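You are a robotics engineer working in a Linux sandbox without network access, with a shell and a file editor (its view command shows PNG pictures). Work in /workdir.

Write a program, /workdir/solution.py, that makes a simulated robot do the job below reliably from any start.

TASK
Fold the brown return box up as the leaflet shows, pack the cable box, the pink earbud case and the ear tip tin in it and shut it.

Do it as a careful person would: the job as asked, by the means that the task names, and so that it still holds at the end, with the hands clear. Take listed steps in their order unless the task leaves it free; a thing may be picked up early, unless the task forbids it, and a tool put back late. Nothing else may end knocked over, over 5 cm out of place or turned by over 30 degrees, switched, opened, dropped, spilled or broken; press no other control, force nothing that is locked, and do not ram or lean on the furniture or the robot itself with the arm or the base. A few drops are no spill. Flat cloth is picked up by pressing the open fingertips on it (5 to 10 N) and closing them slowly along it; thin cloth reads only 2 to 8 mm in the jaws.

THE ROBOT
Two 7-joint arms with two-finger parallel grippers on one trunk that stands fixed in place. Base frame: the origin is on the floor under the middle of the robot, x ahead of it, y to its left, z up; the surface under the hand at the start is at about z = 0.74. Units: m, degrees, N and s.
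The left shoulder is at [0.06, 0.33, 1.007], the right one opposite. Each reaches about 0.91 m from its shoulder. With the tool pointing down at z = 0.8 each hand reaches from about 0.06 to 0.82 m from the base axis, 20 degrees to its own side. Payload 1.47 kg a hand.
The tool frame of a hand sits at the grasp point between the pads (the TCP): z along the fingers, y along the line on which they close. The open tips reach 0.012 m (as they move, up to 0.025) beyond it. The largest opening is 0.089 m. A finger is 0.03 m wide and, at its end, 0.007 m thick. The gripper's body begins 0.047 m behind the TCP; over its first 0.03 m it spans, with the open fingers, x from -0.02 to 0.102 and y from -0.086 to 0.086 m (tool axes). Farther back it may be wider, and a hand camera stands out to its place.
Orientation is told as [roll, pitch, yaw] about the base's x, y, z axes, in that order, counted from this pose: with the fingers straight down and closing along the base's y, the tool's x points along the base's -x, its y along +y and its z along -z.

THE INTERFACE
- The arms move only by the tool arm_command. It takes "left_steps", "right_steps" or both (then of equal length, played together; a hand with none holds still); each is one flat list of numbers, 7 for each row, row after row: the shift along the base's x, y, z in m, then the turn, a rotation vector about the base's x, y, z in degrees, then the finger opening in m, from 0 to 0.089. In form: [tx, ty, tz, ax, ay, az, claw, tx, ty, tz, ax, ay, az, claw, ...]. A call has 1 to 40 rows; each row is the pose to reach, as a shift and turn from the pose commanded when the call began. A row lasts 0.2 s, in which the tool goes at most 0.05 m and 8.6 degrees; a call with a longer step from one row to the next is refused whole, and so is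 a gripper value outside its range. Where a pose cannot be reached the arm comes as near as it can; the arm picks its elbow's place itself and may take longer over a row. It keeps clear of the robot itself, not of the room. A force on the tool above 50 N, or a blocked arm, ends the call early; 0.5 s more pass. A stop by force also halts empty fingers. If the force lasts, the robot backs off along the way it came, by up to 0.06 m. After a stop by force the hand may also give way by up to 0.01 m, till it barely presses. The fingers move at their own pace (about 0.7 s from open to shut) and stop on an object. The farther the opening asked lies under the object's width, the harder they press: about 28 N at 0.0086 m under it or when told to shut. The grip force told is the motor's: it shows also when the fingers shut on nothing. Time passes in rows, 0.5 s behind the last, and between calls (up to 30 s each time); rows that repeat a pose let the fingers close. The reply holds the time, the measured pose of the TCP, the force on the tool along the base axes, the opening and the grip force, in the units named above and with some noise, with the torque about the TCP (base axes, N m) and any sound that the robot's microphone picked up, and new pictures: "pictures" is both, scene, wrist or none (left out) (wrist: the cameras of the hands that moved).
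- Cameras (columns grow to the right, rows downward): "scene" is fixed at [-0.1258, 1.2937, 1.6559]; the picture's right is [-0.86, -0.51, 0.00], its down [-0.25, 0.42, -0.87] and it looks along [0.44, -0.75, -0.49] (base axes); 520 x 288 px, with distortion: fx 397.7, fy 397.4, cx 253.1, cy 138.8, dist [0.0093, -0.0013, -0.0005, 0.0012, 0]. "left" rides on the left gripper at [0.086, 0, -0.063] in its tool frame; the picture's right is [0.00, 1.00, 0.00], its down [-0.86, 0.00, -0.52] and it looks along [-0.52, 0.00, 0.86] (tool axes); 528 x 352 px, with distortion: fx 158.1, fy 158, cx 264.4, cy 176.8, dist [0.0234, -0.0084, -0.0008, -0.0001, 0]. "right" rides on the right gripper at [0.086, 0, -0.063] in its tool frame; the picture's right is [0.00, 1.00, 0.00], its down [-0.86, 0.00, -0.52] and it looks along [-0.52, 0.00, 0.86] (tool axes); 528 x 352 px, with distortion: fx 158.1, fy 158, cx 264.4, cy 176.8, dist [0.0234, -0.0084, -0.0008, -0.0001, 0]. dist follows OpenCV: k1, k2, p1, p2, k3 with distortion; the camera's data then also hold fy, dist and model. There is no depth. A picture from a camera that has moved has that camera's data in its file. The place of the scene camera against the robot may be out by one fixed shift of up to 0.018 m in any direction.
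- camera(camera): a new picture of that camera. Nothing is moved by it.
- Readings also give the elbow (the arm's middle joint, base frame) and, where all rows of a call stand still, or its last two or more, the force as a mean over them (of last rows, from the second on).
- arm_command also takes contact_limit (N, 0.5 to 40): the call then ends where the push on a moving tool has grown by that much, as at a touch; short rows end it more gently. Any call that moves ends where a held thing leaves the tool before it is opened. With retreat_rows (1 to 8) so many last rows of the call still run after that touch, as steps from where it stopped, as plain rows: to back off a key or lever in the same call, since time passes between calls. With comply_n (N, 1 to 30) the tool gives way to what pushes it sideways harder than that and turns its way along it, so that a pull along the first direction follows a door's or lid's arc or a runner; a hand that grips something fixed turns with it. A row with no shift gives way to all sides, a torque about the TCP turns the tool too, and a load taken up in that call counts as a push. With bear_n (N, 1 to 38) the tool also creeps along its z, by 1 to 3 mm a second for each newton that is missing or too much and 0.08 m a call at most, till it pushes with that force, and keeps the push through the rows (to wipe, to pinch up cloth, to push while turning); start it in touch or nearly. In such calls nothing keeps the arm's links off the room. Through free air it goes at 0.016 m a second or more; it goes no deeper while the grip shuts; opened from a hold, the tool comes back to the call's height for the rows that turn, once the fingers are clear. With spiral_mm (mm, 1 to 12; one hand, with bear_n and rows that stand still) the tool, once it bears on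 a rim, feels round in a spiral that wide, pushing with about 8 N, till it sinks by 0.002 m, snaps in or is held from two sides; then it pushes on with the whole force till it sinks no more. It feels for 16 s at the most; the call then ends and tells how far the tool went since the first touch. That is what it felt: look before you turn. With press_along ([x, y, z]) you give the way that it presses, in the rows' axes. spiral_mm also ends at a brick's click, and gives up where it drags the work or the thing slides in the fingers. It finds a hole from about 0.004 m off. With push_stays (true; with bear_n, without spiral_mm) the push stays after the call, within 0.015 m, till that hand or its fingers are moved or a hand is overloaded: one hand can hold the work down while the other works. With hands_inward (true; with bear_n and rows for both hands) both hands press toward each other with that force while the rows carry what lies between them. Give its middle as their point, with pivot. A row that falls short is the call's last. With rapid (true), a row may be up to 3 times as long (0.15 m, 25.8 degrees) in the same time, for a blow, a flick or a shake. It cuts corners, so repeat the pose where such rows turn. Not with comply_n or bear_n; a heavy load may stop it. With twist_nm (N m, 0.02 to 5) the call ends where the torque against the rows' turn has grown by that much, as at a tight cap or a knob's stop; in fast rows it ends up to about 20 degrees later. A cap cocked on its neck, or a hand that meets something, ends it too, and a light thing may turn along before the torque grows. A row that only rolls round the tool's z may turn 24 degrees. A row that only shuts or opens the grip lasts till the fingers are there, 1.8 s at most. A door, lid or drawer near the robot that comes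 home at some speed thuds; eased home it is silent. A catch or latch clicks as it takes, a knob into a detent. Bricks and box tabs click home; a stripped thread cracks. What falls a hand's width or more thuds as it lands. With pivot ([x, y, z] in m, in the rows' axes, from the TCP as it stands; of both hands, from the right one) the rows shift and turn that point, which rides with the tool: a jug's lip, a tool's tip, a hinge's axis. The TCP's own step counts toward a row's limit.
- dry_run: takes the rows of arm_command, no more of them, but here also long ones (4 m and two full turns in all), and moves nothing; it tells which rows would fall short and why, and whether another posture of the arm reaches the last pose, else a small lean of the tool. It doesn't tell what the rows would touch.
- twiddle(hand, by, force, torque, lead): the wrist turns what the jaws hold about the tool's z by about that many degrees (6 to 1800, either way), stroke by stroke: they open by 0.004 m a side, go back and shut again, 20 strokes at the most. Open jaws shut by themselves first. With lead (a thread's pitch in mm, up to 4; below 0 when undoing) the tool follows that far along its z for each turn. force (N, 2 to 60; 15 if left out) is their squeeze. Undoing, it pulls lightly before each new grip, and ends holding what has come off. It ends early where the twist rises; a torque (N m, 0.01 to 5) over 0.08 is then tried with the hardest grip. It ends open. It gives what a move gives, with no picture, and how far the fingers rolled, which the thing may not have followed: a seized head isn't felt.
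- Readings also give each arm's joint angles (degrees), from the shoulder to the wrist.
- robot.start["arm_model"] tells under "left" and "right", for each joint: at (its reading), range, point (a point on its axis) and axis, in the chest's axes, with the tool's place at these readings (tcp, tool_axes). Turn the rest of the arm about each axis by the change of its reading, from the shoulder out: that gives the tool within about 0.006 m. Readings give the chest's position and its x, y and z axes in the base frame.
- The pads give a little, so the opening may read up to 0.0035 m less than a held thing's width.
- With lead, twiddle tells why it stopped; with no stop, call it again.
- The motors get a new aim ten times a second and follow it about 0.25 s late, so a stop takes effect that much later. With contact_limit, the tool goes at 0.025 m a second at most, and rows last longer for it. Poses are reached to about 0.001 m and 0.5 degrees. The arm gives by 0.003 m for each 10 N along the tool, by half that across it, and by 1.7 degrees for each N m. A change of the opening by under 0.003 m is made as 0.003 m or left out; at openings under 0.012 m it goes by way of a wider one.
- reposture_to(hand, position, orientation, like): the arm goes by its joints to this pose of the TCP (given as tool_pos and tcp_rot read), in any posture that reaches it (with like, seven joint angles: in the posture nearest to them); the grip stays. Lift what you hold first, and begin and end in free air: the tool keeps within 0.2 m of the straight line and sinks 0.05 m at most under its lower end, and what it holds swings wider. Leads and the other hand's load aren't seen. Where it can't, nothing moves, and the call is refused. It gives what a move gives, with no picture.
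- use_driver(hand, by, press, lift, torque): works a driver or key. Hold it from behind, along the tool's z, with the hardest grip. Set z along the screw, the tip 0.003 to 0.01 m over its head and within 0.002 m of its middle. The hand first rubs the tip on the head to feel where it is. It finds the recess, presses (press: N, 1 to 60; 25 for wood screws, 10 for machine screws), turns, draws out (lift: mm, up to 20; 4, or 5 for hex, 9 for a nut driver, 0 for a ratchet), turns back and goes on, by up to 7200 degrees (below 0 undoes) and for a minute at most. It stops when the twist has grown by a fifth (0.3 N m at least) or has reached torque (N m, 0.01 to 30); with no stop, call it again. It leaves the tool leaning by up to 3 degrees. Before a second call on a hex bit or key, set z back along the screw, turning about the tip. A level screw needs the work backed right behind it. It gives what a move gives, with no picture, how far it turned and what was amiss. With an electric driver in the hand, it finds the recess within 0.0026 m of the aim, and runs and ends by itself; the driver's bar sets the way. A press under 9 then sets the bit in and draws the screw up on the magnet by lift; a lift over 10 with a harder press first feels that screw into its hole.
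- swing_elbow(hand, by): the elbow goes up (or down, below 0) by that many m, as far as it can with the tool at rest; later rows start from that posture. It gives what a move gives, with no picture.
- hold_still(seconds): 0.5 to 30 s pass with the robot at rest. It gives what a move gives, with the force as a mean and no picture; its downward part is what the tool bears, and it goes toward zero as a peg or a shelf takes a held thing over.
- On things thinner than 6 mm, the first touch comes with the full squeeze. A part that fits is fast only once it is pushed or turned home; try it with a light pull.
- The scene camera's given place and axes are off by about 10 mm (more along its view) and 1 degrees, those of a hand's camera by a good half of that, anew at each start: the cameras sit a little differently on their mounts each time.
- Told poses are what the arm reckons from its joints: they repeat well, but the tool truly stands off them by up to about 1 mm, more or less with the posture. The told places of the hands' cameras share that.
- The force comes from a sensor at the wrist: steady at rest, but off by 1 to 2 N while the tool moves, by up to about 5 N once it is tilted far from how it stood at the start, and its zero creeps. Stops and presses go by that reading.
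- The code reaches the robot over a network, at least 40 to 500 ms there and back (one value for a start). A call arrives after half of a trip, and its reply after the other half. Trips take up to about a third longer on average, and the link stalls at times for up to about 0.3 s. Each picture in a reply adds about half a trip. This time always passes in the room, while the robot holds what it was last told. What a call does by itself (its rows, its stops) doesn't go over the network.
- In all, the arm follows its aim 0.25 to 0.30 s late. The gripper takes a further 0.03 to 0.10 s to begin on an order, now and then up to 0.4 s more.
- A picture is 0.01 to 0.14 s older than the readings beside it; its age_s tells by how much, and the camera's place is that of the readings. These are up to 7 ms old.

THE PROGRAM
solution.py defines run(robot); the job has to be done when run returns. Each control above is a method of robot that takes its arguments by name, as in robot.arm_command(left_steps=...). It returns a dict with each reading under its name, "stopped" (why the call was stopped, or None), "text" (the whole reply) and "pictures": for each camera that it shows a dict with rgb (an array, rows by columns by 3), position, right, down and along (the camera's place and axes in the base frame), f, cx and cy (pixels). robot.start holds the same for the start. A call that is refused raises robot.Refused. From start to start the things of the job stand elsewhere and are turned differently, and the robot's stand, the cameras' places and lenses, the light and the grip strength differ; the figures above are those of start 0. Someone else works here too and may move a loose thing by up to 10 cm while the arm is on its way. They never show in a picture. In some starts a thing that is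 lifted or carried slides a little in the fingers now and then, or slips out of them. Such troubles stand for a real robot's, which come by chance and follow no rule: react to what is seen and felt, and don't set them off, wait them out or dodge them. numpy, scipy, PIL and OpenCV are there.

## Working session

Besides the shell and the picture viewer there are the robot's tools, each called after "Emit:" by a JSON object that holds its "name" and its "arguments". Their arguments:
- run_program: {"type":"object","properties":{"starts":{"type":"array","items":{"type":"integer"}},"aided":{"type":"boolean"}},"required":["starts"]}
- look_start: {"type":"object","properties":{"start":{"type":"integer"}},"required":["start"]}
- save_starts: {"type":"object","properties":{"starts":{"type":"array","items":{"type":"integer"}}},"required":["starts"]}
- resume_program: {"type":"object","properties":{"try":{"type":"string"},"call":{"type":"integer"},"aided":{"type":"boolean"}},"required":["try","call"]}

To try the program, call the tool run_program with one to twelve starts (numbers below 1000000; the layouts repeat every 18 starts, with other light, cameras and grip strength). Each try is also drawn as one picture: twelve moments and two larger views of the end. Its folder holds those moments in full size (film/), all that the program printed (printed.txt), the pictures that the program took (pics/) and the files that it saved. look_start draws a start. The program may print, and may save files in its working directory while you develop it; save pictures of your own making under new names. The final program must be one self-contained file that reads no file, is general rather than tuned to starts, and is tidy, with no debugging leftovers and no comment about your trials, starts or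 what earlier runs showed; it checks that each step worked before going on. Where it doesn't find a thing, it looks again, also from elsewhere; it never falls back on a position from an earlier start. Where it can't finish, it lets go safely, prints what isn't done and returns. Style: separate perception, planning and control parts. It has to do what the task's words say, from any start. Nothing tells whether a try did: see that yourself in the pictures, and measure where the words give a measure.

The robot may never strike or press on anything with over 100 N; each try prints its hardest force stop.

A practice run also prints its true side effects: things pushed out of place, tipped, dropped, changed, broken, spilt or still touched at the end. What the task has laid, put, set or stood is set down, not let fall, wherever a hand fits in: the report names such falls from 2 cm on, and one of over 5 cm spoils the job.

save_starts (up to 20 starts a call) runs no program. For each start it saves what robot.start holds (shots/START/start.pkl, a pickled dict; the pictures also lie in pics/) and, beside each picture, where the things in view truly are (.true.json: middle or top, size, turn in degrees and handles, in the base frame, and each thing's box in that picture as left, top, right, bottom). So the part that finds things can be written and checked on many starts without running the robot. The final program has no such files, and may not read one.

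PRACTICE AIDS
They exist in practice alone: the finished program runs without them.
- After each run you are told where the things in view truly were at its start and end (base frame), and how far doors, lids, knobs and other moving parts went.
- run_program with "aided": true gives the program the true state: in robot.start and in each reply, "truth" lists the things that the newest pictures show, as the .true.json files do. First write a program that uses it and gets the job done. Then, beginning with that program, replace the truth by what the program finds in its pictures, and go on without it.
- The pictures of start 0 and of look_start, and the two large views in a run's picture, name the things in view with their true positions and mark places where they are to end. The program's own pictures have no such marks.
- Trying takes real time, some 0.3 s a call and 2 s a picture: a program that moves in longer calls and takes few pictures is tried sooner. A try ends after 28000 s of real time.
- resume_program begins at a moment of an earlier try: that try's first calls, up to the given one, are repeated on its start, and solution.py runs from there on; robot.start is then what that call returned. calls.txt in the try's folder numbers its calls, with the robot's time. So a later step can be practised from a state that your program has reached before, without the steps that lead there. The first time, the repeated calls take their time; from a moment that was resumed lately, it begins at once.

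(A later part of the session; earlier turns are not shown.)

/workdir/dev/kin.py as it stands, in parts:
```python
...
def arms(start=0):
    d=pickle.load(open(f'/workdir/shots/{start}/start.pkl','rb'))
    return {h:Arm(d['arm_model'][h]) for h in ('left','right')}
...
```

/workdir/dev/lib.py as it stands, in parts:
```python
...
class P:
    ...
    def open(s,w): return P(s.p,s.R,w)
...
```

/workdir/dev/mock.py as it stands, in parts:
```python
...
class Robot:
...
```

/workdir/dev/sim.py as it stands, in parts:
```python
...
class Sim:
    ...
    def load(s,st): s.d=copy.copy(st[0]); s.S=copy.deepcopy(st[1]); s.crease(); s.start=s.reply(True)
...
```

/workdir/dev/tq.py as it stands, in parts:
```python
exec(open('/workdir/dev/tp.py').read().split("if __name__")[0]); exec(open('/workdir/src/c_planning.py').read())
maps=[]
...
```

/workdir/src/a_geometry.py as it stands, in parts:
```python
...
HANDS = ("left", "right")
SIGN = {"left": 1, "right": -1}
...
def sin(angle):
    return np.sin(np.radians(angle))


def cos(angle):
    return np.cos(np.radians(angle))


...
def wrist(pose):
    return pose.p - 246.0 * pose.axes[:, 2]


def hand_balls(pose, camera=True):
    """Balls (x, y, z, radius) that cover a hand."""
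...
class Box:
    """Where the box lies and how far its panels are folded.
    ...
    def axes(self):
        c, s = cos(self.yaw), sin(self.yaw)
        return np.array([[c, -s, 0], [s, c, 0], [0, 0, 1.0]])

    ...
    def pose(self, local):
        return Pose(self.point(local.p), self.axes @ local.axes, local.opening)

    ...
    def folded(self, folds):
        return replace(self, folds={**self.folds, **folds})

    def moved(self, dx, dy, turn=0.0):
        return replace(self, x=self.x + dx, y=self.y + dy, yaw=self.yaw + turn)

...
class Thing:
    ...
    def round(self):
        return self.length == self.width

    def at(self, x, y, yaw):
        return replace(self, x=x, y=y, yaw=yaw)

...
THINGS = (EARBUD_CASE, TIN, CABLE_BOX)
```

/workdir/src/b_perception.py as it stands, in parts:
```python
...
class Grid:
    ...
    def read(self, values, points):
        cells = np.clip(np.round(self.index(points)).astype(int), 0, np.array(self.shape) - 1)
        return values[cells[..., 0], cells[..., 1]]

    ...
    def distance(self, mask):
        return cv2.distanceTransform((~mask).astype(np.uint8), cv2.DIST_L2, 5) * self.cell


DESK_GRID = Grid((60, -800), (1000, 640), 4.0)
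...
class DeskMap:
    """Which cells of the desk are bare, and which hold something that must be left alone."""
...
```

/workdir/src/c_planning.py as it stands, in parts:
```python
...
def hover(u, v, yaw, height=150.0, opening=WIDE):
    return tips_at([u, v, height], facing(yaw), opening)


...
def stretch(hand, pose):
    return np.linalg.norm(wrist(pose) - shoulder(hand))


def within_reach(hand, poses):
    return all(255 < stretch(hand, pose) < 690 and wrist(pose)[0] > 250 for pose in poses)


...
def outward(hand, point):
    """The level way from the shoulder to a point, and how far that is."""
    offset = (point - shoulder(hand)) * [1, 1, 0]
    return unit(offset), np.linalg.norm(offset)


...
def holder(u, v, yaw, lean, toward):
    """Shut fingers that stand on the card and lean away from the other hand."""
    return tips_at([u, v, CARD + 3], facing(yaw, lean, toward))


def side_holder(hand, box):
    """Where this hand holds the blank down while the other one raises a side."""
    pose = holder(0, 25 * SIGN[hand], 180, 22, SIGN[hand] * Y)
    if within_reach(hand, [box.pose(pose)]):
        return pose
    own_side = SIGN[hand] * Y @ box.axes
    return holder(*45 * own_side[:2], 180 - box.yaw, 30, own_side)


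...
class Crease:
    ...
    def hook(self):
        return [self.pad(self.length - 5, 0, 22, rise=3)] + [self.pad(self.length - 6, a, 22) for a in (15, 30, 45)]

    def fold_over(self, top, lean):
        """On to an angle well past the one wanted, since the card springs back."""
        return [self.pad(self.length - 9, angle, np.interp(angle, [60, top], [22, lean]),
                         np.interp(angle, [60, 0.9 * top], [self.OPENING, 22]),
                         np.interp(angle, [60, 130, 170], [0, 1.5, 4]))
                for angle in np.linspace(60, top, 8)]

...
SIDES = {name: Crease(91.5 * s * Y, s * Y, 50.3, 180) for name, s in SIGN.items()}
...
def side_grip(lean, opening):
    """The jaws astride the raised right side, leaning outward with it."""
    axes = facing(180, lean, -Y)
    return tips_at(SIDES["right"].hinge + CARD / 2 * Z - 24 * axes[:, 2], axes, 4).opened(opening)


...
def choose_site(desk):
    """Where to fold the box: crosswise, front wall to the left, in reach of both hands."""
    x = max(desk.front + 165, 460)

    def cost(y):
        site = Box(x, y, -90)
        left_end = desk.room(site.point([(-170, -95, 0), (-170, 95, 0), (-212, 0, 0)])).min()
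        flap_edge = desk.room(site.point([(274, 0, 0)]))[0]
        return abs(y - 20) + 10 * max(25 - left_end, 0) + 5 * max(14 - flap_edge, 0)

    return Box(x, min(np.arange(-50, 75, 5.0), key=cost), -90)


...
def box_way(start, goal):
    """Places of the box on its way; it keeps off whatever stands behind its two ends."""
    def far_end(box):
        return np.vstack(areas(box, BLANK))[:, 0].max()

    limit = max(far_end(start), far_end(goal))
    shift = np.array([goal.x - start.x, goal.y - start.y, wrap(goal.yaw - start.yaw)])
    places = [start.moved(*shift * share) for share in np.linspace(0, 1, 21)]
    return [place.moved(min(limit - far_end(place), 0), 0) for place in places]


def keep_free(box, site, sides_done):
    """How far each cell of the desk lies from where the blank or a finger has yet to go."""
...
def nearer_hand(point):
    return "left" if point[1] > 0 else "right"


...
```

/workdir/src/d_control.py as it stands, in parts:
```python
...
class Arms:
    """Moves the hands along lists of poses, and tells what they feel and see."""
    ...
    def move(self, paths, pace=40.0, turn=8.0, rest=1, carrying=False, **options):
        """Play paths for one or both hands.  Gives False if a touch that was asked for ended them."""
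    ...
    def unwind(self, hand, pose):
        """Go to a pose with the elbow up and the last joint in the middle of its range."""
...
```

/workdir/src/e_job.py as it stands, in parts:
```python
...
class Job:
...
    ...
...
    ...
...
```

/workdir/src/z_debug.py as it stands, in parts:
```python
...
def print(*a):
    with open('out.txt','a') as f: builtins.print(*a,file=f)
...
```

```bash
        self._call(self.robot.reposture_to, hand=hand, position=((pose.p + DESK) / 1000).tolist(),
                   orientation=angles.tolist(), like=[float(swing), 5.0, 0.0, 105.0, 0.0, 70.0, float(roll)])
        self._call(self.robot.hold_still, seconds=0.5)
        self._take_over(hand)

    def press(self, hand, pose, force=32.0):
        """Bear down at a pose and keep bearing, slanted so that the arm's give does not drag."""
        way, distance = outward(hand, pose.p)
        down = -unit(way * np.interp(distance, [300, 600], [0.6, 0.42]) + Z)
        self.move({hand: [pose + 20 * Z, pose - 2 * down]}, pace=25)
        self.move({hand: [self.aim[hand]]}, rest=7, bear_n=float(-down[2] * force), push_stays=True,
                  press_along=down.tolist())
        if self.force(hand)[2] < force / 2:
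            raise Trouble("the hand does not bear on the card")

    def feel_desk(self, hand, pose):
        """How far above a pose the fingertips meet something."""
        self.move({hand: [pose + 15 * Z, pose + 4 * Z]}, pace=25)
        self.move({hand: [pose - 4 * Z]}, pace=0.6, contact_limit=1.5, rest=0)
        return self.pose(hand).p[2] - pose.p[2]

    def squeeze(self, hand, opening):
        self.move({hand: [self.aim[hand].opened(opening)]}, rest=2)

    def set_down(self, hand, pose, depth=8.0):
        """Lower what the hand holds until it stands; gives how far above the pose that was."""
        self.move({hand: [pose + 12 * Z]}, pace=15, rest=0, carrying=True, contact_limit=5.0) and self.move(
            {hand: [pose - depth * Z]}, pace=2, rest=0, carrying=True, contact_limit=3.0)
        return self.pose(hand).p[2] - pose.p[2]
E
cat > src/e_job.py <<'E'


# ======================================================================================
# The job
# ======================================================================================

def doubt(panel, angles):
    return [{panel: float(angle)} for angle in angles]


def panel_doubt(panel):
    return doubt(panel, (0, 17, 35, 50, 65, 75, 85))


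def ear_doubt(side, end):
    return doubt(f"{side} {end} ear", (90, 60, 30, 0, -20, -35, -50))


def side_doubts(side):
    return [panel_doubt(f"{side} side"), ear_doubt(side, "front"), ear_doubt(side, "back")]


def walls(front, top, inner):
    return {"front wall": front, "wall top": top, "inner wall": inner}


def tray(tipped, back_wall):
    return {"tipped": tipped, "back wall": back_wall}


LATCHED = walls(90, 82, 98)
WALL_DOUBT = [LATCHED, walls(0, 0, 0), walls(0, 4, 11), walls(25, 5, 11), walls(44, 5, 11), walls(60, 40, 35),
              walls(75, 45, 45)]
TRAY_DOUBT = [tray(a, 0) for a in (28, 34, 40, 46)] + [tray(0, a) for a in (0, 25, 33, 41, 50)]
SHUT = {"back wall": 90, "lid": 90, "flap": 90, "left wing": 90, "right wing": 90}


class Job:
    """The steps of the leaflet and the packing, each with its check."""

    def __init__(self, robot):
        self.arms = Arms(robot)
        self.box = self.site = self.desk = self.free = self.holding = None
        self.things = {}

    def steps(self):
        return [("find the box and the things", self.survey),
                ("raise the right side", partial(self.raise_side, "right")),
                ("raise the left side", partial(self.raise_side, "left")),
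                ("lay the box crosswise", self.lay_crosswise),
                ("fold the back ears in", partial(self.fold_ears, "back")),
                ("fold the front ears in", partial(self.fold_ears, "front")),
                ("raise the front wall", self.raise_front_wall),
                ("lock the inner wall", self.lock_inner_wall),
                ("crease the back wall", self.tip_tray),
                ("fold the left wing", partial(self.fold_wing, "left")),
                ("fold the right wing", partial(self.fold_wing, "right")),
                ("fold the flap", self.fold_flap),
                ("raise the back wall", self.lower_tray),
                *((f"pack the {name}", partial(self.pack, name)) for name in PACKING),
                ("shut the lid", self.shut_lid)]

    def attempt(self, name, step, tries=4):
        for count in range(tries):
            try:
                if count:
                    self.withdraw()
                    self.look_around()
                step()
                return True
            except Trouble as trouble:
                print(f"{name}: {trouble}")
        return False

    # ---- moving in the box's axes

    def go(self, hand, path, **options):
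        return self.arms.move({hand: [self.box.pose(pose) for pose in path]}, **options)

    def go_both(self, left, right, **options):
        """Both hands get rows, so that one that only presses keeps its push."""
        paths = {hand: [self.box.pose(pose) for pose in path] or [self.arms.aim[hand]]
                 for hand, path in zip(HANDS, (left, right))}
        self.arms.move(paths, **options)

    def travel_height(self):
        return 200.0 if self.box and self.box.fold("back wall") > 10 else 165.0

    def fly(self, hand, pose):
        self.arms.travel(hand, self.box.pose(pose), self.travel_height())

    def go_home(self, hand):
        self.arms.travel(hand, home(hand, self.box), self.travel_height())

    def release(self):
        if self.holding:
            hand, self.holding = self.holding[0], None
            self.go_home(hand)

    def withdraw(self):
        """Let go of whatever the jaws hold and take both hands away."""
        self.holding = None
        for hand in sorted(HANDS, key=lambda hand: -self.arms.pose(hand).p[2]):
            if self.arms.pose(hand).opening > 1.5 and self.arms.reply[f"{hand}_grasp_force"] > 4:
                self.arms.squeeze(hand, self.arms.pose(hand).opening + 14)
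            self.arms.move({hand: [self.arms.aim[hand] + max(120 - self.arms.aim[hand].p[2], 10) * Z]}, pace=20)
        if self.box:
            for hand in HANDS:
                self.go_home(hand)

    # ---- looking

    def sweep_views(self):
        """Pairs of pictures of the desk, each from other places."""
        for x, y, yaw in ((560, 165, 180), (480, 185, 90), (440, 230, 180), (520, 260, 135), (420, 150, 200)):
            self.arms.move({hand: transit(hand, self.arms.aim[hand], hover(x, s * y - 15, s * yaw, 270), 0)
                            for hand, s in SIGN.items()})
            yield [self.arms.look(hand) for hand in HANDS]

    def survey(self):
        """Find the blank and the things, learn how the cameras sit, and plan where to work."""
        pictures = self.arms.reply["pictures"]
        views = [self.arms.view(hand, pictures[hand]) for hand in HANDS if hand in pictures]
        for hand in HANDS:
            self.arms.unwind(hand, hover(430, 240 * SIGN[hand], 180, 280))
        for pair in self.sweep_views():
            views = views[-4:] + pair
            if len(views) < 6 or self.box is None and pair[0].told_origin[0] > 600:
                continue
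            guess = search_box(views, Box(500, 0, 0), np.arange(0, 360, 5))
            box, quality = fit_box(views, guess, calibrate=True, spans=(10, 6, 3, 2.5))
            for view in views:
                view.mask_robot()
            things = [find_thing(views, thing) for thing in THINGS]
            if quality > 0.8 and all(things):
                self.box, self.things = box, {thing.name: thing for thing in things}
                self.desk = DeskMap(views, box, things)
                self.site = choose_site(self.desk)
                self.free = keep_free(box, self.site, sides_done=False)
                return
        raise Trouble("they are not all in sight")

    def look_around(self):
        """Find the box again, wherever it has got to."""
        if self.box is None:
            return
        for pair in self.sweep_views():
            box, quality = max((locate_box(view, self.box, []) for view in pair), key=lambda fit: fit[1])
            self.note_things(pair, 400)
            if quality > 0.5:
                self.box = box
                break
        for hand in HANDS:
            self.go_home(hand)

    def note_things(self, views, within=130):
        for name, thing in self.things.items():
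            found = find_thing(views, thing, thing.foot, within)
            if found and np.linalg.norm(found.foot - thing.foot) > 12:
                self.things[name] = found

    def observe(self, hand, *doubts):
        """Look at the box from where the hand is; gives how far it was from where it was known."""
        view = self.arms.look(hand)
        box, quality = locate_box(view, self.box, doubts)
        if quality < 0.45:
            raise Trouble("the box does not look as it should")
        moved, self.box = self.box.offset(box), box
        self.note_things([view])
        return moved

    def inspect(self, hand, lookout, *doubts):
        for _ in range(3):
            self.fly(hand, lookout)
            if self.observe(hand, *doubts) < 20:
                return
        raise Trouble("the box does not stay where it is")

    def expect(self, panel, least):
        if self.box.fold(panel) < least:
            raise Trouble(f"the {panel} stands at {self.box.fold(panel):.0f} degrees only")

    # ---- making room and holding the box down

    def in_the_way(self):
        return [name for name, thing in self.things.items()
                if self.free is not None and DESK_GRID.read(self.free, thing.hull()).min() < 4]

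    def clear_things(self):
        for _ in range(6):
            if not self.in_the_way():
                return
            self.release()
            self.park(self.in_the_way()[0])
        raise Trouble("things are in the way")

    def prepare(self, hand, lookout, hold, *doubts):
        """Have the other hand hold the box down, and see the box from this one."""
        other = OTHER[hand]
        for _ in range(4):
            self.clear_things()
            if self.holding != (other, *hold.p):
                self.release()
                self.go_home(hand)
                self.fly(other, hold + 70 * Z)
                self.fly(hand, lookout)
                if self.observe(hand, *doubts) > 12 or self.in_the_way():
                    self.go_home(hand)
                    self.go_home(other)
                    continue
                self.holding = (other, *hold.p)
                self.arms.press(other, self.box.pose(hold))
            self.fly(hand, lookout)
            if self.observe(hand, *doubts) < 12 and not self.in_the_way():
                return
            self.go_home(hand)
            self.release()
        raise Trouble("the box does not stay where it is")

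    # ---- folding

    def curl_edge(self, hand, crease, top=40):
        """Feel for the desk and the panel's edge and curl it up.  Gives the crease as felt."""
        self.fly(hand, crease.at_edge(7) + 70 * Z)
        rise = self.arms.feel_desk(hand, self.box.pose(crease.at_edge(7)))
        crease = crease.shifted((rise - 0.5) * Z)
        self.go(hand, [crease.at_edge(2), crease.at_edge(-4.5)], pace=1.5, rest=2)
        pose, aim = self.arms.pose(hand), self.arms.aim[hand]
        held_back = (pose.p - aim.p) @ self.box.axes @ crease.way + (pose.opening - aim.opening) / 2
        crease = crease.shifted((held_back - 4.5) * crease.way)
        self.go(hand, crease.curl(give(hand, self.box, crease.hinge), top), pace=3, rest=2)
        caught = self.arms.force(hand) @ self.box.axes @ crease.way > 4
        self.go(hand, crease.let_go(), pace=6)
        if not caught:
            raise Trouble("the finger slid off the edge")
        return crease

    def fold_panel(self, hand, panel, crease, top, lean):
        if self.box.fold(panel) < 25:
            crease = self.curl_edge(hand, crease)
        else:
            self.fly(hand, crease.let_go()[-1] + 70 * Z)
            self.go(hand, crease.let_go()[-1:], pace=20)
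        if not self.go(hand, crease.hook(), pace=4, rest=0, contact_limit=8.0):
            raise Trouble(f"the finger did not get under the {panel}")
        self.go(hand, crease.fold_over(top, lean), pace=7, rest=2)
        self.go(hand, crease.leave(top, lean), pace=12, rest=0)
        self.box = self.box.folded({panel: top / 2})

    def raise_side(self, side):
        lookout, panel = hover(60, 160 * SIGN[side], 180), f"{side} side"
        self.free = keep_free(self.box, self.site, sides_done=False)
        if side == "left" and choose_side_place(self.box, self.site) is not self.box:
            self.carry_box(choose_side_place(self.box, self.site))
        self.prepare(side, lookout, side_holder(OTHER[side], self.box), panel_doubt(panel))
        self.fold_panel(side, panel, SIDES[side], 165, 12)
        self.inspect(side, lookout, *side_doubts(side))
        self.expect(panel, 60)

    def carry_box(self, goal):
        """Take the blank by its right side and lay it down elsewhere."""
        lookout = hover(60, -130, 180)
        self.clear_things()
        self.release()
        self.go_home("left")
        self.inspect("right", lookout, *side_doubts("right"))
        if self.box.offset(goal) < 20:
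            return
        if self.in_the_way():
            raise Trouble("a thing has been put in the way")
        lean = np.clip(90 - self.box.fold("right side"), 4, 25)
        self.fly("right", side_grip(lean, 44) + 70 * Z)
        self.go("right", [side_grip(lean, 44)], pace=20)
        self.arms.squeeze("right", 0)
        if not self.arms.grips("right", CARD, 2):
            raise Trouble("the jaws missed the side")
        lifted = side_grip(28, 0) + 28 * Z
        self.go("right", [lifted], pace=10, turn=4, carrying=True)
        self.arms.move({"right": [place.pose(lifted) for place in box_way(self.box, goal)]},
                       pace=18, turn=6, rest=0, carrying=True)
        self.box = replace(goal, folds=self.box.folds)
        self.go("right", [side_grip(6, 0) + 12 * Z], pace=10, turn=4, rest=0, carrying=True)
        rise = self.arms.set_down("right", self.box.pose(side_grip(0, 0)), depth=3)
        self.go("right", [side_grip(0, 0) + rise * Z, side_grip(0, 36) + rise * Z], rest=2)
        self.box = self.box.folded({"right side": 86})
        self.inspect("right", lookout, *side_doubts("right"))
        if self.box.offset(goal) > 20:
            raise Trouble("the blank slid in the jaws")

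    def lay_crosswise(self):
        self.free = keep_free(self.box, self.site, sides_done=True)
        self.carry_box(self.site)
        self.free = keep_free(self.box, self.box, sides_done=True)

    def fold_ears(self, end):
        hand, way = ("left", -1) if end == "front" else ("right", 1)
        lookout, doubts = hover(130 * way, 20, -90), [ear_doubt(side, end) for side in HANDS]
        self.prepare(hand, lookout, end_holder(OTHER[hand]), *doubts)
        for side in HANDS:
            if self.box.fold(f"{side} {end} ear") < 70:
                sweep, back = ear_sweep(side, way)
                self.fly(hand, sweep[0])
                self.go(hand, sweep, pace=10, rest=2)
                self.go(hand, back, pace=15, rest=0)
        self.inspect(hand, lookout, *doubts)
        for side in HANDS:
            self.expect(f"{side} {end} ear", 70)

    def raise_front_wall(self):
        lookout = hover(-130, 20, -90)
        self.prepare("left", lookout, end_holder("right"), WALL_DOUBT[1:])
        for side in HANDS:
            nudge = side_nudge(side)
            self.fly("left", nudge[0])
            self.go("left", nudge, pace=12, rest=2)
            self.go("left", nudge[::-1], pace=20, rest=0)
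            self.box = self.box.folded({f"{side} side": 88})
        hook, lift, away = front_wall_lift(self.curl_edge("left", INNER_WALL, top=45))
        if not self.go("left", hook, pace=4, rest=0, contact_limit=8.0):
            raise Trouble("the finger did not get under the inner wall")
        self.go("left", lift, pace=6, rest=2)
        self.go("left", away, pace=10, rest=0)
        self.box = self.box.folded(walls(44, 5, 11))
        self.inspect("left", lookout, WALL_DOUBT[1:])
        self.expect("front wall", 25)

    def lock_inner_wall(self):
        if self.holding is None:
            self.prepare("left", hover(-130, 20, -90), end_holder("right"), WALL_DOUBT)
        clicks = self.arms.clicks
        approach, roll = inner_wall_roll()
        self.fly("left", approach[0])
        self.go("left", approach, pace=20, rest=0)
        self.go("left", roll, pace=6)
        if not any(self.pinch_walls() for _ in range(3)):
            raise Trouble("the inner wall does not close on the ears")
        self.go("left", [wall_pinch(0, 9), hover(-58, 0, -90, 14, 30)], rest=2)
        self.go("left", [hover(-58, 0, -90, 70, 30), hover(-58, 0, -90, 70, 0)], pace=20, rest=2)
        for v, depth in ((0, 5), (50, 7), (-50, 7)):
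            if self.arms.clicks < clicks + 2:
                self.go("left", [hover(-58, v, -90, 62, 0), hover(-58, v, -90, 57, 0)], rest=0)
                self.go("left", [hover(-58, v, -90, 53 - depth, 0)], pace=2)
                self.go("left", [hover(-58, v, -90, 62, 0)], rest=0)
        self.box = self.box.folded(LATCHED)
        self.go_home("left")
        self.holding = None
        self.inspect("right", hover(20, 20, -90), WALL_DOUBT)
        self.expect("inner wall", 80)
        self.box = self.box.folded(LATCHED)

    def pinch_walls(self):
        """Squeeze the inner wall home, drawing it up so that its tabs ride over the floor."""
        self.go("left", [wall_pinch(*row) for row in ((31, 12), (31, 5), (24, 5), (18, 6), (10, 8))], pace=3)
        for height in (9, 11, 13, 15):
            self.go("left", [wall_pinch(0, height)], rest=2)
            if 7 < self.arms.pose("left").opening < 10.8:
                return True
        return False

    def grip_front_wall(self, height):
        tipped = self.box.fold("tipped")
        astride = wall_grip(height, tipped, 40)
        self.fly("right", astride - 65 * astride.axes[:, 2])
        if not self.go("right", [astride], pace=20, contact_limit=10.0):
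            raise Trouble("a finger met the front wall")
        self.arms.squeeze("right", 0)
        if not self.arms.grips("right", 9.5, 3):
            raise Trouble("the jaws missed the front wall")

    def swing_tray(self, height, angles):
        self.go("right", [wall_grip(height, angle, 0) for angle in angles], pace=15, turn=6, carrying=True)
        self.arms.squeeze("right", 34)
        astride = wall_grip(height, angles[-1], 34)
        self.go("right", [astride - 60 * astride.axes[:, 2]], pace=20, rest=0)

    def tip_tray(self):
        """Crease the back wall by tipping the tray over it, and leave the lid lying flat."""
        lookout = hover(20, 20, -90)
        self.clear_things()
        self.inspect("right", lookout, TRAY_DOUBT)
        self.grip_front_wall(18)
        self.swing_tray(18, [*np.linspace(self.box.fold("tipped"), 91, 10), *np.linspace(91, 38, 6)])
        self.box = self.box.folded(tray(38, 0))
        self.inspect("right", hover(60, 20, -90, 170), TRAY_DOUBT)
        self.expect("tipped", 25)
        self.box = self.box.folded({"back wall": 0})

    def fold_wing(self, side):
        lookout, panel = hover(260, 110 * SIGN[side], 180), f"{side} wing"
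        self.prepare("right", lookout, LID_HOLDER, panel_doubt(panel))
        self.fold_panel("right", panel, WINGS[side], 165, 12)
        self.inspect("right", lookout, panel_doubt(panel))
        self.expect(panel, 65)

    def fold_flap(self):
        lookout = hover(310, 20, -90)
        self.prepare("right", lookout, LID_HOLDER, panel_doubt("flap"))
        self.fold_panel("right", "flap", FLAP, 104, 30)
        self.inspect("right", lookout, panel_doubt("flap"))
        self.expect("flap", 32)

    def lower_tray(self):
        """Set the tray back on its floor, which lifts the back wall and the lid."""
        lookout = hover(20, 20, -90, 180)
        self.go_home("right")
        self.release()
        self.free = None
        self.inspect("right", lookout, TRAY_DOUBT)
        if self.box.fold("tipped") > 10:
            self.grip_front_wall(26)
            self.swing_tray(26, np.linspace(self.box.fold("tipped"), 0, 5))
            self.box = self.box.folded(tray(0, 35))
            self.inspect("right", lookout, TRAY_DOUBT)
        self.expect("back wall", 15)
        self.box = self.box.folded({"tipped": 0})

    # ---- handling the things

    def obstacles(self, name):
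        return Obstacles(self.desk, self.box, [thing for thing in self.things.values() if thing.name != name])

    def pick(self, name, span):
        """Look at a thing from close by and grip it.  Gives the hand and its pose."""
        for _ in range(4):
            thing = self.things[name]
            hand = nearer_hand(thing.foot)
            yaw = choose_grip_yaw(hand, thing, span, self.obstacles(name))
            self.go_home(OTHER[hand])
            self.arms.travel(hand, grip_on(thing.foot, yaw, span, WIDE) + 80 * Z, self.travel_height())
            found = find_thing([self.arms.look(hand)], thing, thing.foot)
            if found is None:
                raise Trouble(f"the {name} is not where it was")
            self.things[name] = found
            turn = 0 if thing.round else wrap(found.yaw - thing.yaw, period=180)
            if np.linalg.norm(found.foot - thing.foot) < 15 and abs(turn) < 20:
                break
        else:
            raise Trouble(f"the {name} does not stay where it is")
        grip = grip_on(found.foot, yaw + turn, span, min(span + 22, WIDE))
        self.arms.move({hand: [grip + 50 * Z, grip + 22 * Z]}, pace=25)
        if not self.arms.move({hand: [grip]}, pace=5, contact_limit=5.0):
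            raise Trouble(f"a finger met the {name}")
        self.arms.squeeze(hand, span - 9)
        if not self.arms.grips(hand, span, 4.5):
            raise Trouble(f"the jaws missed the {name}")
        return hand, grip.opened(span - 9)

    def put(self, hand, way, pose, span):
        """Carry a thing along a way and set it down; gives how far above the pose it stood."""
        self.arms.move({hand: way}, pace=25, carrying=True)
        if not self.arms.grips(hand, span, 4.5):
            raise Trouble("it slipped out of the jaws")
        rise = self.arms.set_down(hand, pose)
        self.arms.squeeze(hand, span + 7)
        self.arms.move({hand: [self.arms.aim[hand] + 50 * Z]}, pace=15, rest=0)
        return rise

    def park(self, name):
        """Move a thing to where it is out of the way."""
        hand, grip = self.pick(name, self.things[name].width)
        thing = self.things[name]
        others = [other for other in self.things.values() if other is not thing]
        spot = choose_parking(thing, others, self.desk, self.free)
        there = grip + (spot - thing.foot)
        self.put(hand, [grip + CARRY_HEIGHT * Z, there + CARRY_HEIGHT * Z], there, thing.width)
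        self.things[name] = thing.at(*spot[:2], thing.yaw)

    def pack(self, name):
        span = packing_span(self.things[name])
        hand, grip = self.pick(name, span)
        way, slot = way_into_tray(hand, self.things[name], grip, self.box, self.obstacles(name))
        rise = self.put(hand, way, slot, span)
        self.things[name] = self.things[name].at(*slot.p[:2], self.box.yaw)
        self.inspect(hand, hover(0, 20, -90, 180), doubt("back wall", (25, 33, 41, 50)))
        if rise > 8:
            raise Trouble("it does not lie flat in the tray")

    # ---- shutting

    def shut_lid(self):
        """The right hand swings the lid over; the left one steadies the tray, then tucks the flap in."""
        self.go_home("right")
        self.inspect("left", hover(-60, 20, -90, 180), doubt("back wall", (25, 33, 41, 50)))
        start = min(self.box.fold("back wall"), 60)
        seat = front_pusher(-63, 53, x=-3)
        steady = seat - give("left", self.box, seat.p) @ [-2, 0, 14]
        self.fly("left", seat + [-20, 0, 50])
        self.fly("right", under_lid(start) + [28, 0, 95])
        self.go_both([seat + 4 * Z], [under_lid(start) + 20 * X], pace=25)
        self.go_both([steady], [], pace=5, rest=2)
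        rising = [under_lid(angle) for angle in np.linspace(start, 85, 6)]
        self.go_both([], rising + [on_lid(88).opened(70)] + [on_lid(gape) for gape in (80, 70, 62, 55)], pace=12)
        self.go_both([seat, front_pusher(-63, 53, 38, -14), front_pusher(-63, 46, 42)], [], pace=4)
        self.go_both([], [on_lid(gape) for gape in (48, 42, 35, 28, 25)], pace=4)
        self.go_both([front_pusher(-70, 47, 42), front_pusher(-105, 60, 40), front_pusher(-108, 100)], [], pace=15)
        self.go_both([on_flap(25, 35, 45)] + [on_flap(25, fold) for fold in (45, 60, 75, 90, 100, 107)], [], pace=5)
        self.go_both([front_pusher(-48, 65)], [on_lid(17)], pace=3)
        self.go_both([front_pusher(-75, 68), front_pusher(-120, 110)], [], pace=12, rest=0)
        self.go_both([], [on_lid(10, 28), on_lid(4, 22), on_lid(1, 18)], pace=4, rest=2)
        lifted = on_lid(0, 18).opened(86)
        self.go("right", [lifted + 4 * Z, lifted + [20, 0, 90]], pace=10, rest=0)
        ajar = self.box.folds
        self.box = self.box.folded(SHUT)
        self.go_home("right")
        self.inspect("left", hover(0, 60, -90), [{"back wall": 90, "lid": lid} for lid in (90, 75, 60, 45)] + [
            {"back wall": back, "lid": lid} for back, lid in ((ajar["back wall"], 0), (52, 14), (70, 40))])
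        self.expect("lid", 82)


def run(robot):
    job = Job(robot)
    steps = job.steps()
    for index, (name, step) in enumerate(steps):
        if not job.attempt(name, step):
            print("Not done:", "; ".join(name for name, _ in steps[index:]))
            break
    if not job.attempt("take the hands away", job.withdraw, tries=1):
        print("Not done: take the hands away")
E
cat > src/z_debug.py <<'E'


# ---------------- debugging wrapper (not part of the final program) ----------------
import builtins, inspect, pickle, os, time, traceback
def print(*a):
    with open('out.txt','a') as f: builtins.print(*a,file=f)
SHORT={'left side':'LS','right side':'RS','left front ear':'LF','right front ear':'RF','left back ear':'LB','right back ear':'RB','front wall':'FW','wall top':'WT','inner wall':'IW','back wall':'BW','lid':'LID','left wing':'LW','right wing':'RW','flap':'FL','tipped':'TIP'}
TN={'left wing':'left lid wing','right wing':'right lid wing','flap':'lid flap'}
TT={'earbud case':'pink earbud case','ear tip tin':'ear tip tin','cable box':'cable box'}
def fm(x): return '('+','.join(str(int(round(a))) for a in x)+')'
class Spy:
    def __init__(s,robot,n0=0): s.r=robot; s.n=n0; s.truth={}; s.seen={}; s.Refused=robot.Refused; s.start=robot.start; s.note(robot.start); s.pics=False; s.t=0
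    def note(s,r):
        T=r.get('truth')
        if T: s.truth.update({t['name']:t for t in (T['things'] if isinstance(T,dict) else T)})
        s.t=r.get('time_s',getattr(s,'t',0))
    def __getattr__(s,k):
        def f(**kw):
            if k=='arm_command' and s.pics: kw['pictures']='wrist'
            r=getattr(s.r,k)(**kw); s.n+=1; s.note(r); return r
        return f
    def angles(s):
        now={v:s.truth['brown return box '+TN.get(k,k)]['now'] for k,v in SHORT.items() if 'brown return box '+TN.get(k,k) in s.truth}
        new={v:a for v,a in now.items() if abs(a-s.seen.get(v,0))>1.4}; s.seen.update(new)
        return ' '.join(f'{v}={a:.0f}' for v,a in new.items())
    def err(s,box):
        b=s.truth.get('brown return box')
        if not b: return ''
        f=box.faces()['floor'].mean((0,1)); e=(f-(np.array(b['centre'])*1000-DESK))@box.axes
        return f" err{fm([e[0],e[1],wrap(box.yaw-b['yaw']-90)])}"
def run(robot):
    spy=Spy(robot,CALL0); job=Job(spy); J={'step':''}
    if STATE:
        st=pickle.load(open(STATE,'rb')); job.box=Box(*st['box']); job.site=Box(*st['site']); job.free=st['free']; job.holding=st['holding']
        job.desk=DeskMap.__new__(DeskMap); job.desk.__dict__.update(st['desk']); job.things={k:Thing(*v) for k,v in st['things'].items()}
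        job.arms.mounts.update(st['mounts']); job.arms.aim={h:Pose(*v) for h,v in st['aim'].items()}; job.arms.adrift=st['adrift']
    def state():
        t=lambda o:tuple(getattr(o,k) for k in o.__dataclass_fields__)
        return dict(box=t(job.box),site=t(job.site),free=job.free,holding=job.holding,desk=job.desk.__dict__,things={k:t(v) for k,v in job.things.items()},mounts=job.arms.mounts,aim={h:t(v) for h,v in job.arms.aim.items()},adrift=job.arms.adrift,call=spy.n)
    def who():
        for f in inspect.stack()[2:]:
            if f.function not in ('go','go_both','move','_send','send','squeeze','fly','go_home','<genexpr>'): return f'{f.function}:{f.lineno}'
    send0=Arms._send
    def send(self,rows,options):
        w=who(); spy.pics=any(k in J['step'] for k in PICS) and not w.startswith('travel')
        stopped=send0(self,rows,options); o=''; B=job.box.axes if job.box else np.eye(3)
        for h,g in rows[-1].items():
            p=self.pose(h); e=(p.p-g.p)@B; F=self.force(h)@B; x=''
            if abs(e).max()>1.9: x+=f' e{fm(e)}'
            if abs(F).max()>3.4: x+=f' F{fm(F)}'
            if abs(p.opening-g.opening)>1.9: x+=f' w{p.opening:.1f}'
            j=self.reply[h+'_joint angles']
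            if abs(j[4])>90 or abs(j[5])<12 or abs(j[6])>165: x+=f' J{fm(j)}'
            if x: o+=' '+h[0].upper()+x
        ex=[l[:150] for l in self.reply['text'].split('\n') if re.search('heard|out of reach|stopped in',l) and 'as much as was asked' not in l]
        a=spy.angles() if spy.pics else ''
        if o or ex or a or stopped: print(f'  #{spy.n} {w}{o}', a, *ex, 'touch' if stopped and not ex else '')
        return stopped
    Arms._send=send
    look0=Arms.view; views=[]
    def view(self,hand,picture):
        v=look0(self,hand,picture); pickle.dump(dict(pic={**picture,'rgb':np.asarray(picture['rgb'])},hand=hand,balls=v.balls,mounts=self.mounts,box=job.box and (job.box.x,job.box.y,job.box.yaw,job.box.folds),truth=spy.truth,step=J['step']),open(f'view_{spy.n:03d}_{hand}.pkl','wb')); return v
    Arms.view=view
    loc0=locate_box
    def loc(view,box,doubts):
        b,q=loc0(view,box,doubts); L=sorted({n for c in doubts for n in c[0]})
        print(f'  #{spy.n} see {view.hand[0].upper()} q{q:.2f} mv{box.offset(b):.1f}{spy.err(b)}',' '.join(f'{SHORT[n].lower()}={b.fold(n):.0f}' for n in L),'|',spy.angles()); return b,q
    globals()['locate_box']=loc
    find0=find_thing
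    def find(views,thing,near=None,within=150.0):
        f=find0(views,thing,near,within); t=spy.truth.get(TT[thing.name]); w=inspect.stack()[1].function
        if w!='note_things' or (f and np.linalg.norm(f.foot-thing.foot)>12):
            print(f'  #{spy.n} {w} {thing.name}',f and fm([f.x,f.y,f.yaw]),('err'+fm([f.x-t['centre'][0]*1000,f.y-t['centre'][1]*1000,wrap(f.yaw-t['yaw'],0,180)*(not f.round)])) if f and t else '')
        return f
    globals()['find_thing']=find
    for nm in ('feel_desk','set_down'):
        def mk(f0,nm=nm):
            def f(self,*a,**k): r=f0(self,*a,**k); print(f'  #{spy.n} {nm} {r:.1f}'); return r
            return f
        setattr(Arms,nm,mk(getattr(Arms,nm)))
    steps=job.steps(); c0=time.process_time()
    try:
        for i,(name,step) in enumerate(steps):
            if i<FIRST: continue
            if i>LAST: break
            J['step']=name; print(f'[{i}] {name} call {spy.n} t={spy.t:.0f} cpu={time.process_time()-c0:.0f}', job.box and fm([job.box.x,job.box.y,job.box.yaw]))
            if job.box: pickle.dump(state(),open(f'state_{i:02d}.pkl','wb'))
            if not job.attempt(name,step,TRIES): print('FAILED',name); break
        else: job.withdraw(); print(f'DONE t={spy.t:.0f}'); spy.camera(camera='scene'); print(spy.angles())
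        if job.box: pickle.dump(state(),open(f'state_end.pkl','wb'))
    except Exception: print(traceback.format_exc())
E
cat > build.py <<'E'
"build.py final | build.py [first=0 last=99 run=NNN tries=4 pics=a,b]"
import sys,glob,pickle
src=''.join(open(f'/workdir/src/{n}.py').read() for n in ('a_geometry','b_perception','c_planning','d_control','e_job'))
if sys.argv[1:]!=['final']:
    o=dict(a.split('=') for a in sys.argv[1:]); first=int(o.get('first',0)); st=None; call=0
    if first:
        d=sorted(glob.glob('/workdir/runs/'+o['run']+'*'))[-1]; st=glob.glob(d+f'/**/state_{first:02d}.pkl',recursive=True)[0]; call=pickle.load(open(st,'rb'))['call']; print('resume',d.split('/')[-1],call)
    src+=open('/workdir/src/z_debug.py').read()+f"\nFIRST={first}; LAST={o.get('last',99)}; STATE={st!r}; CALL0={call}; TRIES={o.get('tries',4)}; PICS={[p for p in o.get('pics','').split(',') if p]}\n"
open('/workdir/solution.py','w').write(src); compile(src,'solution.py','exec')
E
python3 build.py tries=1 pics=ears; python3 -m pyflakes solution.py 2>&1 | head
```

```text
python3.13: No module named pyflakes
```

```bash
cd /workdir; python3 - <<'E'
p='/workdir/src/e_job.py'; s=open(p).read()
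s=s.replace("if len(views) < 6 or self.box is None and pair[0].told_origin[0] > 600:","if len(views) < 6:")
open(p,'w').write(s)
E
cat > dev/flow.py <<'E'
"flow check with a perfect robot and stubbed vision: hand-hand gaps, reach, time"
import sys,pickle,glob,json,inspect,collections; sys.path.insert(0,'/workdir/dev')
exec(''.join(open(f'/workdir/src/{n}.py').read() for n in ('a_geometry','b_perception','c_planning','d_control','e_job')))
import mock
class R(mock.Robot):
    def camera(s,camera): s.t+=.3; return {'pictures':{camera:None}}
Arms.view=lambda s,h,p:None
Arms.grips=lambda s,*a:True
Arms.feel_desk=lambda s,h,p:(s.move({h:[p]}),0.5)[1]
Arms.set_down=lambda s,h,p,depth=8:(s.move({h:[p]}),0.0)[1]
find_thing=lambda v,t,*a:t
def locate_box(v,b,d):
    if J.step.startswith('fold the') and 'ears' in J.step and J.swept>=2: b=b.folded({list(c[0])[0]:90 for c in d})
    return b,1
es0=ear_sweep
def ear_sweep(*a): J.swept+=1; return es0(*a)
Job.pinch_walls=lambda s:True
ce=Job.curl_edge
def curl(s,h,c,top=40):
    s.arms.force=lambda hand:s.box.axes@c.way*9+30*Z; return ce(s,h,c,top)
Job.curl_edge=curl
send0=Arms._send; W=collections.defaultdict(lambda:[999,0,999,999,None,None,None,None])
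def send(s,rows,o):
    w=J.step
    for row in rows:
        P={**s.aim,**row}; a,b=(hand_balls(P[h]) for h in HANDS)
        g=(np.linalg.norm(a[:,None,:3]-b[:,:3],axis=-1)-a[:,None,3]-b[:,3]).min(); x=W[w]
        if g<x[0]: x[0]=g; x[4]=K
        for h in row:
            d=stretch(h,row[h])
            if d>x[1]: x[1]=d; x[5]=(K,h[0])
            if d<x[2]: x[2]=d; x[6]=(K,h[0])
            if wrist(row[h])[0]<x[3]: x[3]=wrist(row[h])[0]; x[7]=K
    return send0(s,rows,o)
Arms._send=send
for K in (map(int,sys.argv[1:]) if sys.argv[1:] else range(18)):
    r=R(K); r.r.update({h+'_grasp_force':0 for h in HANDS}); J=Job(r); J.arms.force=lambda h:30*Z; T={t['name']:t for t in r.r['truth']}; b=T['brown return box']
    J.box=Box(b['centre'][0]*1000,b['centre'][1]*1000,b['yaw']+90)
    try: J.things={t.name:t.at(T[n]['centre'][0]*1000,T[n]['centre'][1]*1000,T[n]['yaw']) for t,n in zip(THINGS,('pink earbud case','ear tip tin','cable box'))}
    except KeyError: print(K,'no truth'); continue
    D=DeskMap.__new__(DeskMap); D.front={0:348,1:348,16:340,5:296,8:300,9:300,3:252,6:248,7:248}.get(K,220); P=DESK_GRID.points
    cl=(P[...,0]>D.front+480)|(P[...,1]>350)|(P[...,1]<-520); D.to_clutter=DESK_GRID.distance(cl); D.to_unsafe=DESK_GRID.distance(cl|(P[...,0]<D.front)); J.desk=D
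    J.site=choose_site(D); J.free=keep_free(J.box,J.site,False); J.step='x'
    for h in HANDS: J.arms.unwind(h,hover(480,200*SIGN[h],90*SIGN[h],270))
    for n,f in J.steps()[1:]:
        J.step=n; J.swept=0; f()
    J.withdraw(); print(K,r.n,round(r.t),end='; ')
print()
for k,x in W.items(): print(f'{k:24s} gap {x[0]:.0f} {x[4]}  max {x[1]:.0f} {x[5]}  min {x[2]:.0f} {x[6]} x {x[3]:.0f} {x[7]}')
E
time python3 dev/flow.py
```

```text
0 234 607; 1 233 601; 2 225 584; 3 243 616; 4 245 638; 5 226 592; 6 235 605; 7 242 619; 8 243 619; 9 234 608; 10 234 604; 11 215 567; 12 224 582; 13 243 622; 14 235 607; 15 234 607; 16 234 613; 17 234 603; 
raise the right side     gap -23 4  max 688 (16, 'r')  min 264 (4, 'r') x 283 14
raise the left side      gap 7 14  max 662 (0, 'r')  min 251 (4, 'r') x 246 4
lay the box crosswise    gap 31 16  max 670 (0, 'r')  min 209 (17, 'r') x 217 3
fold the back ears in    gap 39 12  max 693 (0, 'r')  min 347 (2, 'r') x 288 2
fold the front ears in   gap 39 2  max 679 (0, 'l')  min 318 (2, 'l') x 288 2
raise the front wall     gap 14 2  max 676 (0, 'l')  min 391 (2, 'l') x 320 2
lock the inner wall      gap 26 2  max 594 (0, 'r')  min 400 (2, 'l') x 410 2
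crease the back wall     gap 91 2  max 627 (0, 'r')  min 408 (2, 'r') x 460 2
fold the left wing       gap -4 2  max 686 (0, 'r')  min 408 (0, 'l') x 430 0
fold the right wing      gap -3 2  max 588 (0, 'r')  min 248 (2, 'r') x 247 2
fold the flap            gap -11 2  max 496 (0, 'r')  min 336 (2, 'r') x 350 2
raise the back wall      gap 31 2  max 636 (0, 'r')  min 408 (0, 'l') x 430 0
pack the cable box       gap 127 2  max 687 (0, 'r')  min 211 (11, 'r') x 270 11
pack the earbud case     gap 86 2  max 681 (16, 'l')  min 229 (2, 'l') x 276 2
pack the ear tip tin     gap 127 2  max 687 (0, 'r')  min 205 (12, 'r') x 240 14
shut the lid             gap 36 0  max 626 (0, 'l')  min 401 (2, 'l') x 430 0
real	0m43.800s
user	0m42.691s
sys	0m1.100s
```

```bash
cd /workdir; cat > /tmp/t.py <<'E'
import sys,pickle,glob,json,itertools; sys.path.insert(0,'/workdir/dev')
exec(''.join(open(f'/workdir/src/{n}.py').read() for n in ('a_geometry','b_perception','c_planning')))
import mock
o=[]
for K in range(18):
    T={t['name']:t for t in mock.Robot(K).r['truth']}
    for n in ('pink earbud case','ear tip tin','cable box'):
        p=np.array(T[n]['centre'])*1000; h=nearer_hand(p); d=outward(h,p)[1]
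        if d<290 or d>620: o.append((K,n[:4],p[:2].astype(int).tolist(),int(d)))
print(o)
box=Box(539,-290,-97); c=SIDES['right']; W=np.vstack([hand_balls(p) for p in c.hook()+c.fold_over(165,12)]); res=[]
for u,v,yaw,lean,d in itertools.product((-45,-90),(25,50,70),(180,225,270,315,0),(22,30,38),(135,150,165,180)):
    p=holder(u,v,yaw,lean,np.array([cos(d),sin(d),0])); a=hand_balls(p)
    g=(np.linalg.norm(a[:,None,:3]-W[:,:3],axis=-1)-a[:,None,3]-W[:,3]).min(); s=stretch('left',box.pose(p))
    res.append((min(g,20)-max(s-670,0)-lean/10+u/20,int(g),int(s),u,v,yaw,lean,d))
for r in sorted(res)[::-1][:8]: print(r[1:])
E
python3 /tmp/t.py
```

```text
[(0, 'cabl', [682, -189], 637), (1, 'cabl', [683, -181], 640), (2, 'pink', [276, 256], 228), (2, 'ear ', [256, -192], 239), (4, 'cabl', [299, -355], 240), (7, 'ear ', [304, -174], 289), (8, 'ear ', [652, -107], 632), (10, 'ear ', [670, -169], 630), (11, 'pink', [278, 164], 274), (11, 'cabl', [270, -309], 211), (14, 'ear ', [262, -230], 225), (16, 'pink', [641, 113], 620), (16, 'cabl', [732, -306], 672)]
(65, 665, -90, 25, 270, 30, 180)
(61, 665, -90, 25, 225, 30, 180)
(61, 665, -90, 25, 0, 30, 180)
(48, 665, -90, 25, 315, 30, 180)
(41, 665, -90, 25, 180, 30, 180)
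(76, 651, -90, 25, 270, 38, 180)
(71, 651, -90, 25, 225, 38, 180)
(71, 651, -90, 25, 0, 38, 180)
```

```bash
cd /workdir; sed -i 's/itertools.product((-45,-90),(25,50,70)/itertools.product((-52,),(0,25,50,70)/' /tmp/t.py; python3 /tmp/t.py | tail -8; python3 - <<'E'
import pickle,numpy as np
s=pickle.load(open('/workdir/shots/0/start.pkl','rb')); m=s['arm_model']['right']
J=m['joints'] if 'joints' in m else m
for j in J: print(j if isinstance(j,dict) else (j,m[j]))
E
```

```text
(22, 664, -52, 0, 270, 30, 180)
(19, 664, -52, 0, 0, 30, 180)
(46, 669, -52, 25, 225, 38, 180)
(45, 669, -52, 25, 270, 38, 180)
(45, 669, -52, 25, 0, 38, 180)
(32, 669, -52, 25, 315, 38, 180)
(31, 648, -52, 0, 270, 38, 180)
(30, 669, -52, 25, 180, 38, 180)
('at', [-67.14, 29.29, 98.8, 115.48, -30.62, 72.06, -136.76])
('range', [[-175.0, 175.0], [-116.0, 118.0], [-175.0, 175.0], [-3.0, 181.0], [-175.0, 175.0], [-95.0, 178.0], [-175.0, 175.0]])
('point', [[0.06, -0.33, 0.0], [0.06, -0.33, 0.0], [0.1157, -0.4621, 0.2555], [0.1608, -0.4355, 0.2595], [0.4402, -0.227, 0.2176], [0.4402, -0.227, 0.2176], [0.4957, -0.175, 0.1207]])
('axis', [[0.0, 0.0, 1.0], [0.9214, 0.3885, 0.0], [0.1901, -0.4508, 0.8721], [-0.4759, 0.7347, 0.4835], [0.6934, 0.6516, -0.3076], [-0.6851, 0.7285, -0.0014], [0.0012, -0.0007, -1.0]])
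('slides', [False, False, False, False, False, False, False])
('tcp', [0.4959, -0.1751, -0.0291])
('tool_axes', [[-1.0, 0.0, -0.0012], [0.0, 1.0, -0.0007], [0.0012, -0.0007, -1.0]])
```

```bash
cd /workdir; python3 - <<'E'
p='/workdir/src/c_planning.py'; s=open(p).read()
s=s.replace('''    own_side = SIGN[hand] * Y @ box.axes
    return holder(*45 * own_side[:2], 180 - box.yaw, 30, own_side)
''','''    own_end = np.sign(SIGN[hand] * sin(box.yaw))
    return holder(50 * own_end, 0, -90, 32, own_end * X)
''')
s=s.replace('''    places = [start.moved(*shift * share) for share in np.linspace(0, 1, 21)]
''','''    places = [start.moved(*shift * [1 - (1 - share) ** 2, 1 - (1 - share) ** 2, share])
              for share in np.linspace(0, 1, 21)]
''')
s=s.replace("x = max(desk.front + 165, 460)","x = max(desk.front + 165, 465)")
s=s.replace("255 < stretch(hand, pose) < 690 and wrist(pose)[0] > 250","stretch(hand, pose) < 690 and wrist(pose)[0] > 250")
open(p,'w').write(s)
p='/workdir/src/e_job.py'; s=open(p).read()
s=s.replace("side_grip(28, 0) + 28 * Z","side_grip(25, 0) + 30 * Z")
open(p,'w').write(s)
E
python3 dev/flow.py 4 17 3 | head -4; python3 build.py tries=1 pics=ears; cat > last.sh <<'E'
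# last.sh [run] [grep pattern]: the logs of a run
n=${1:-$(ls /workdir/runs | tail -1 | cut -c1-3)}
for d in /workdir/runs/${n}_*; do echo "== $(basename $d)"; cat $(find $d -name out.txt) | grep -a -E "${2:-.}" | cut -c1-200; done; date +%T
E
```

```text
4 245 639; 17 225 586; 3 243 615; 
raise the right side     gap -23 4  max 669 (4, 'l')  min 264 (4, 'r') x 292 4
raise the left side      gap 7 4  max 670 (4, 'l')  min 272 (4, 'r') x 254 4
lay the box crosswise    gap 48 17  max 642 (4, 'l')  min 235 (17, 'r') x 229 3
```

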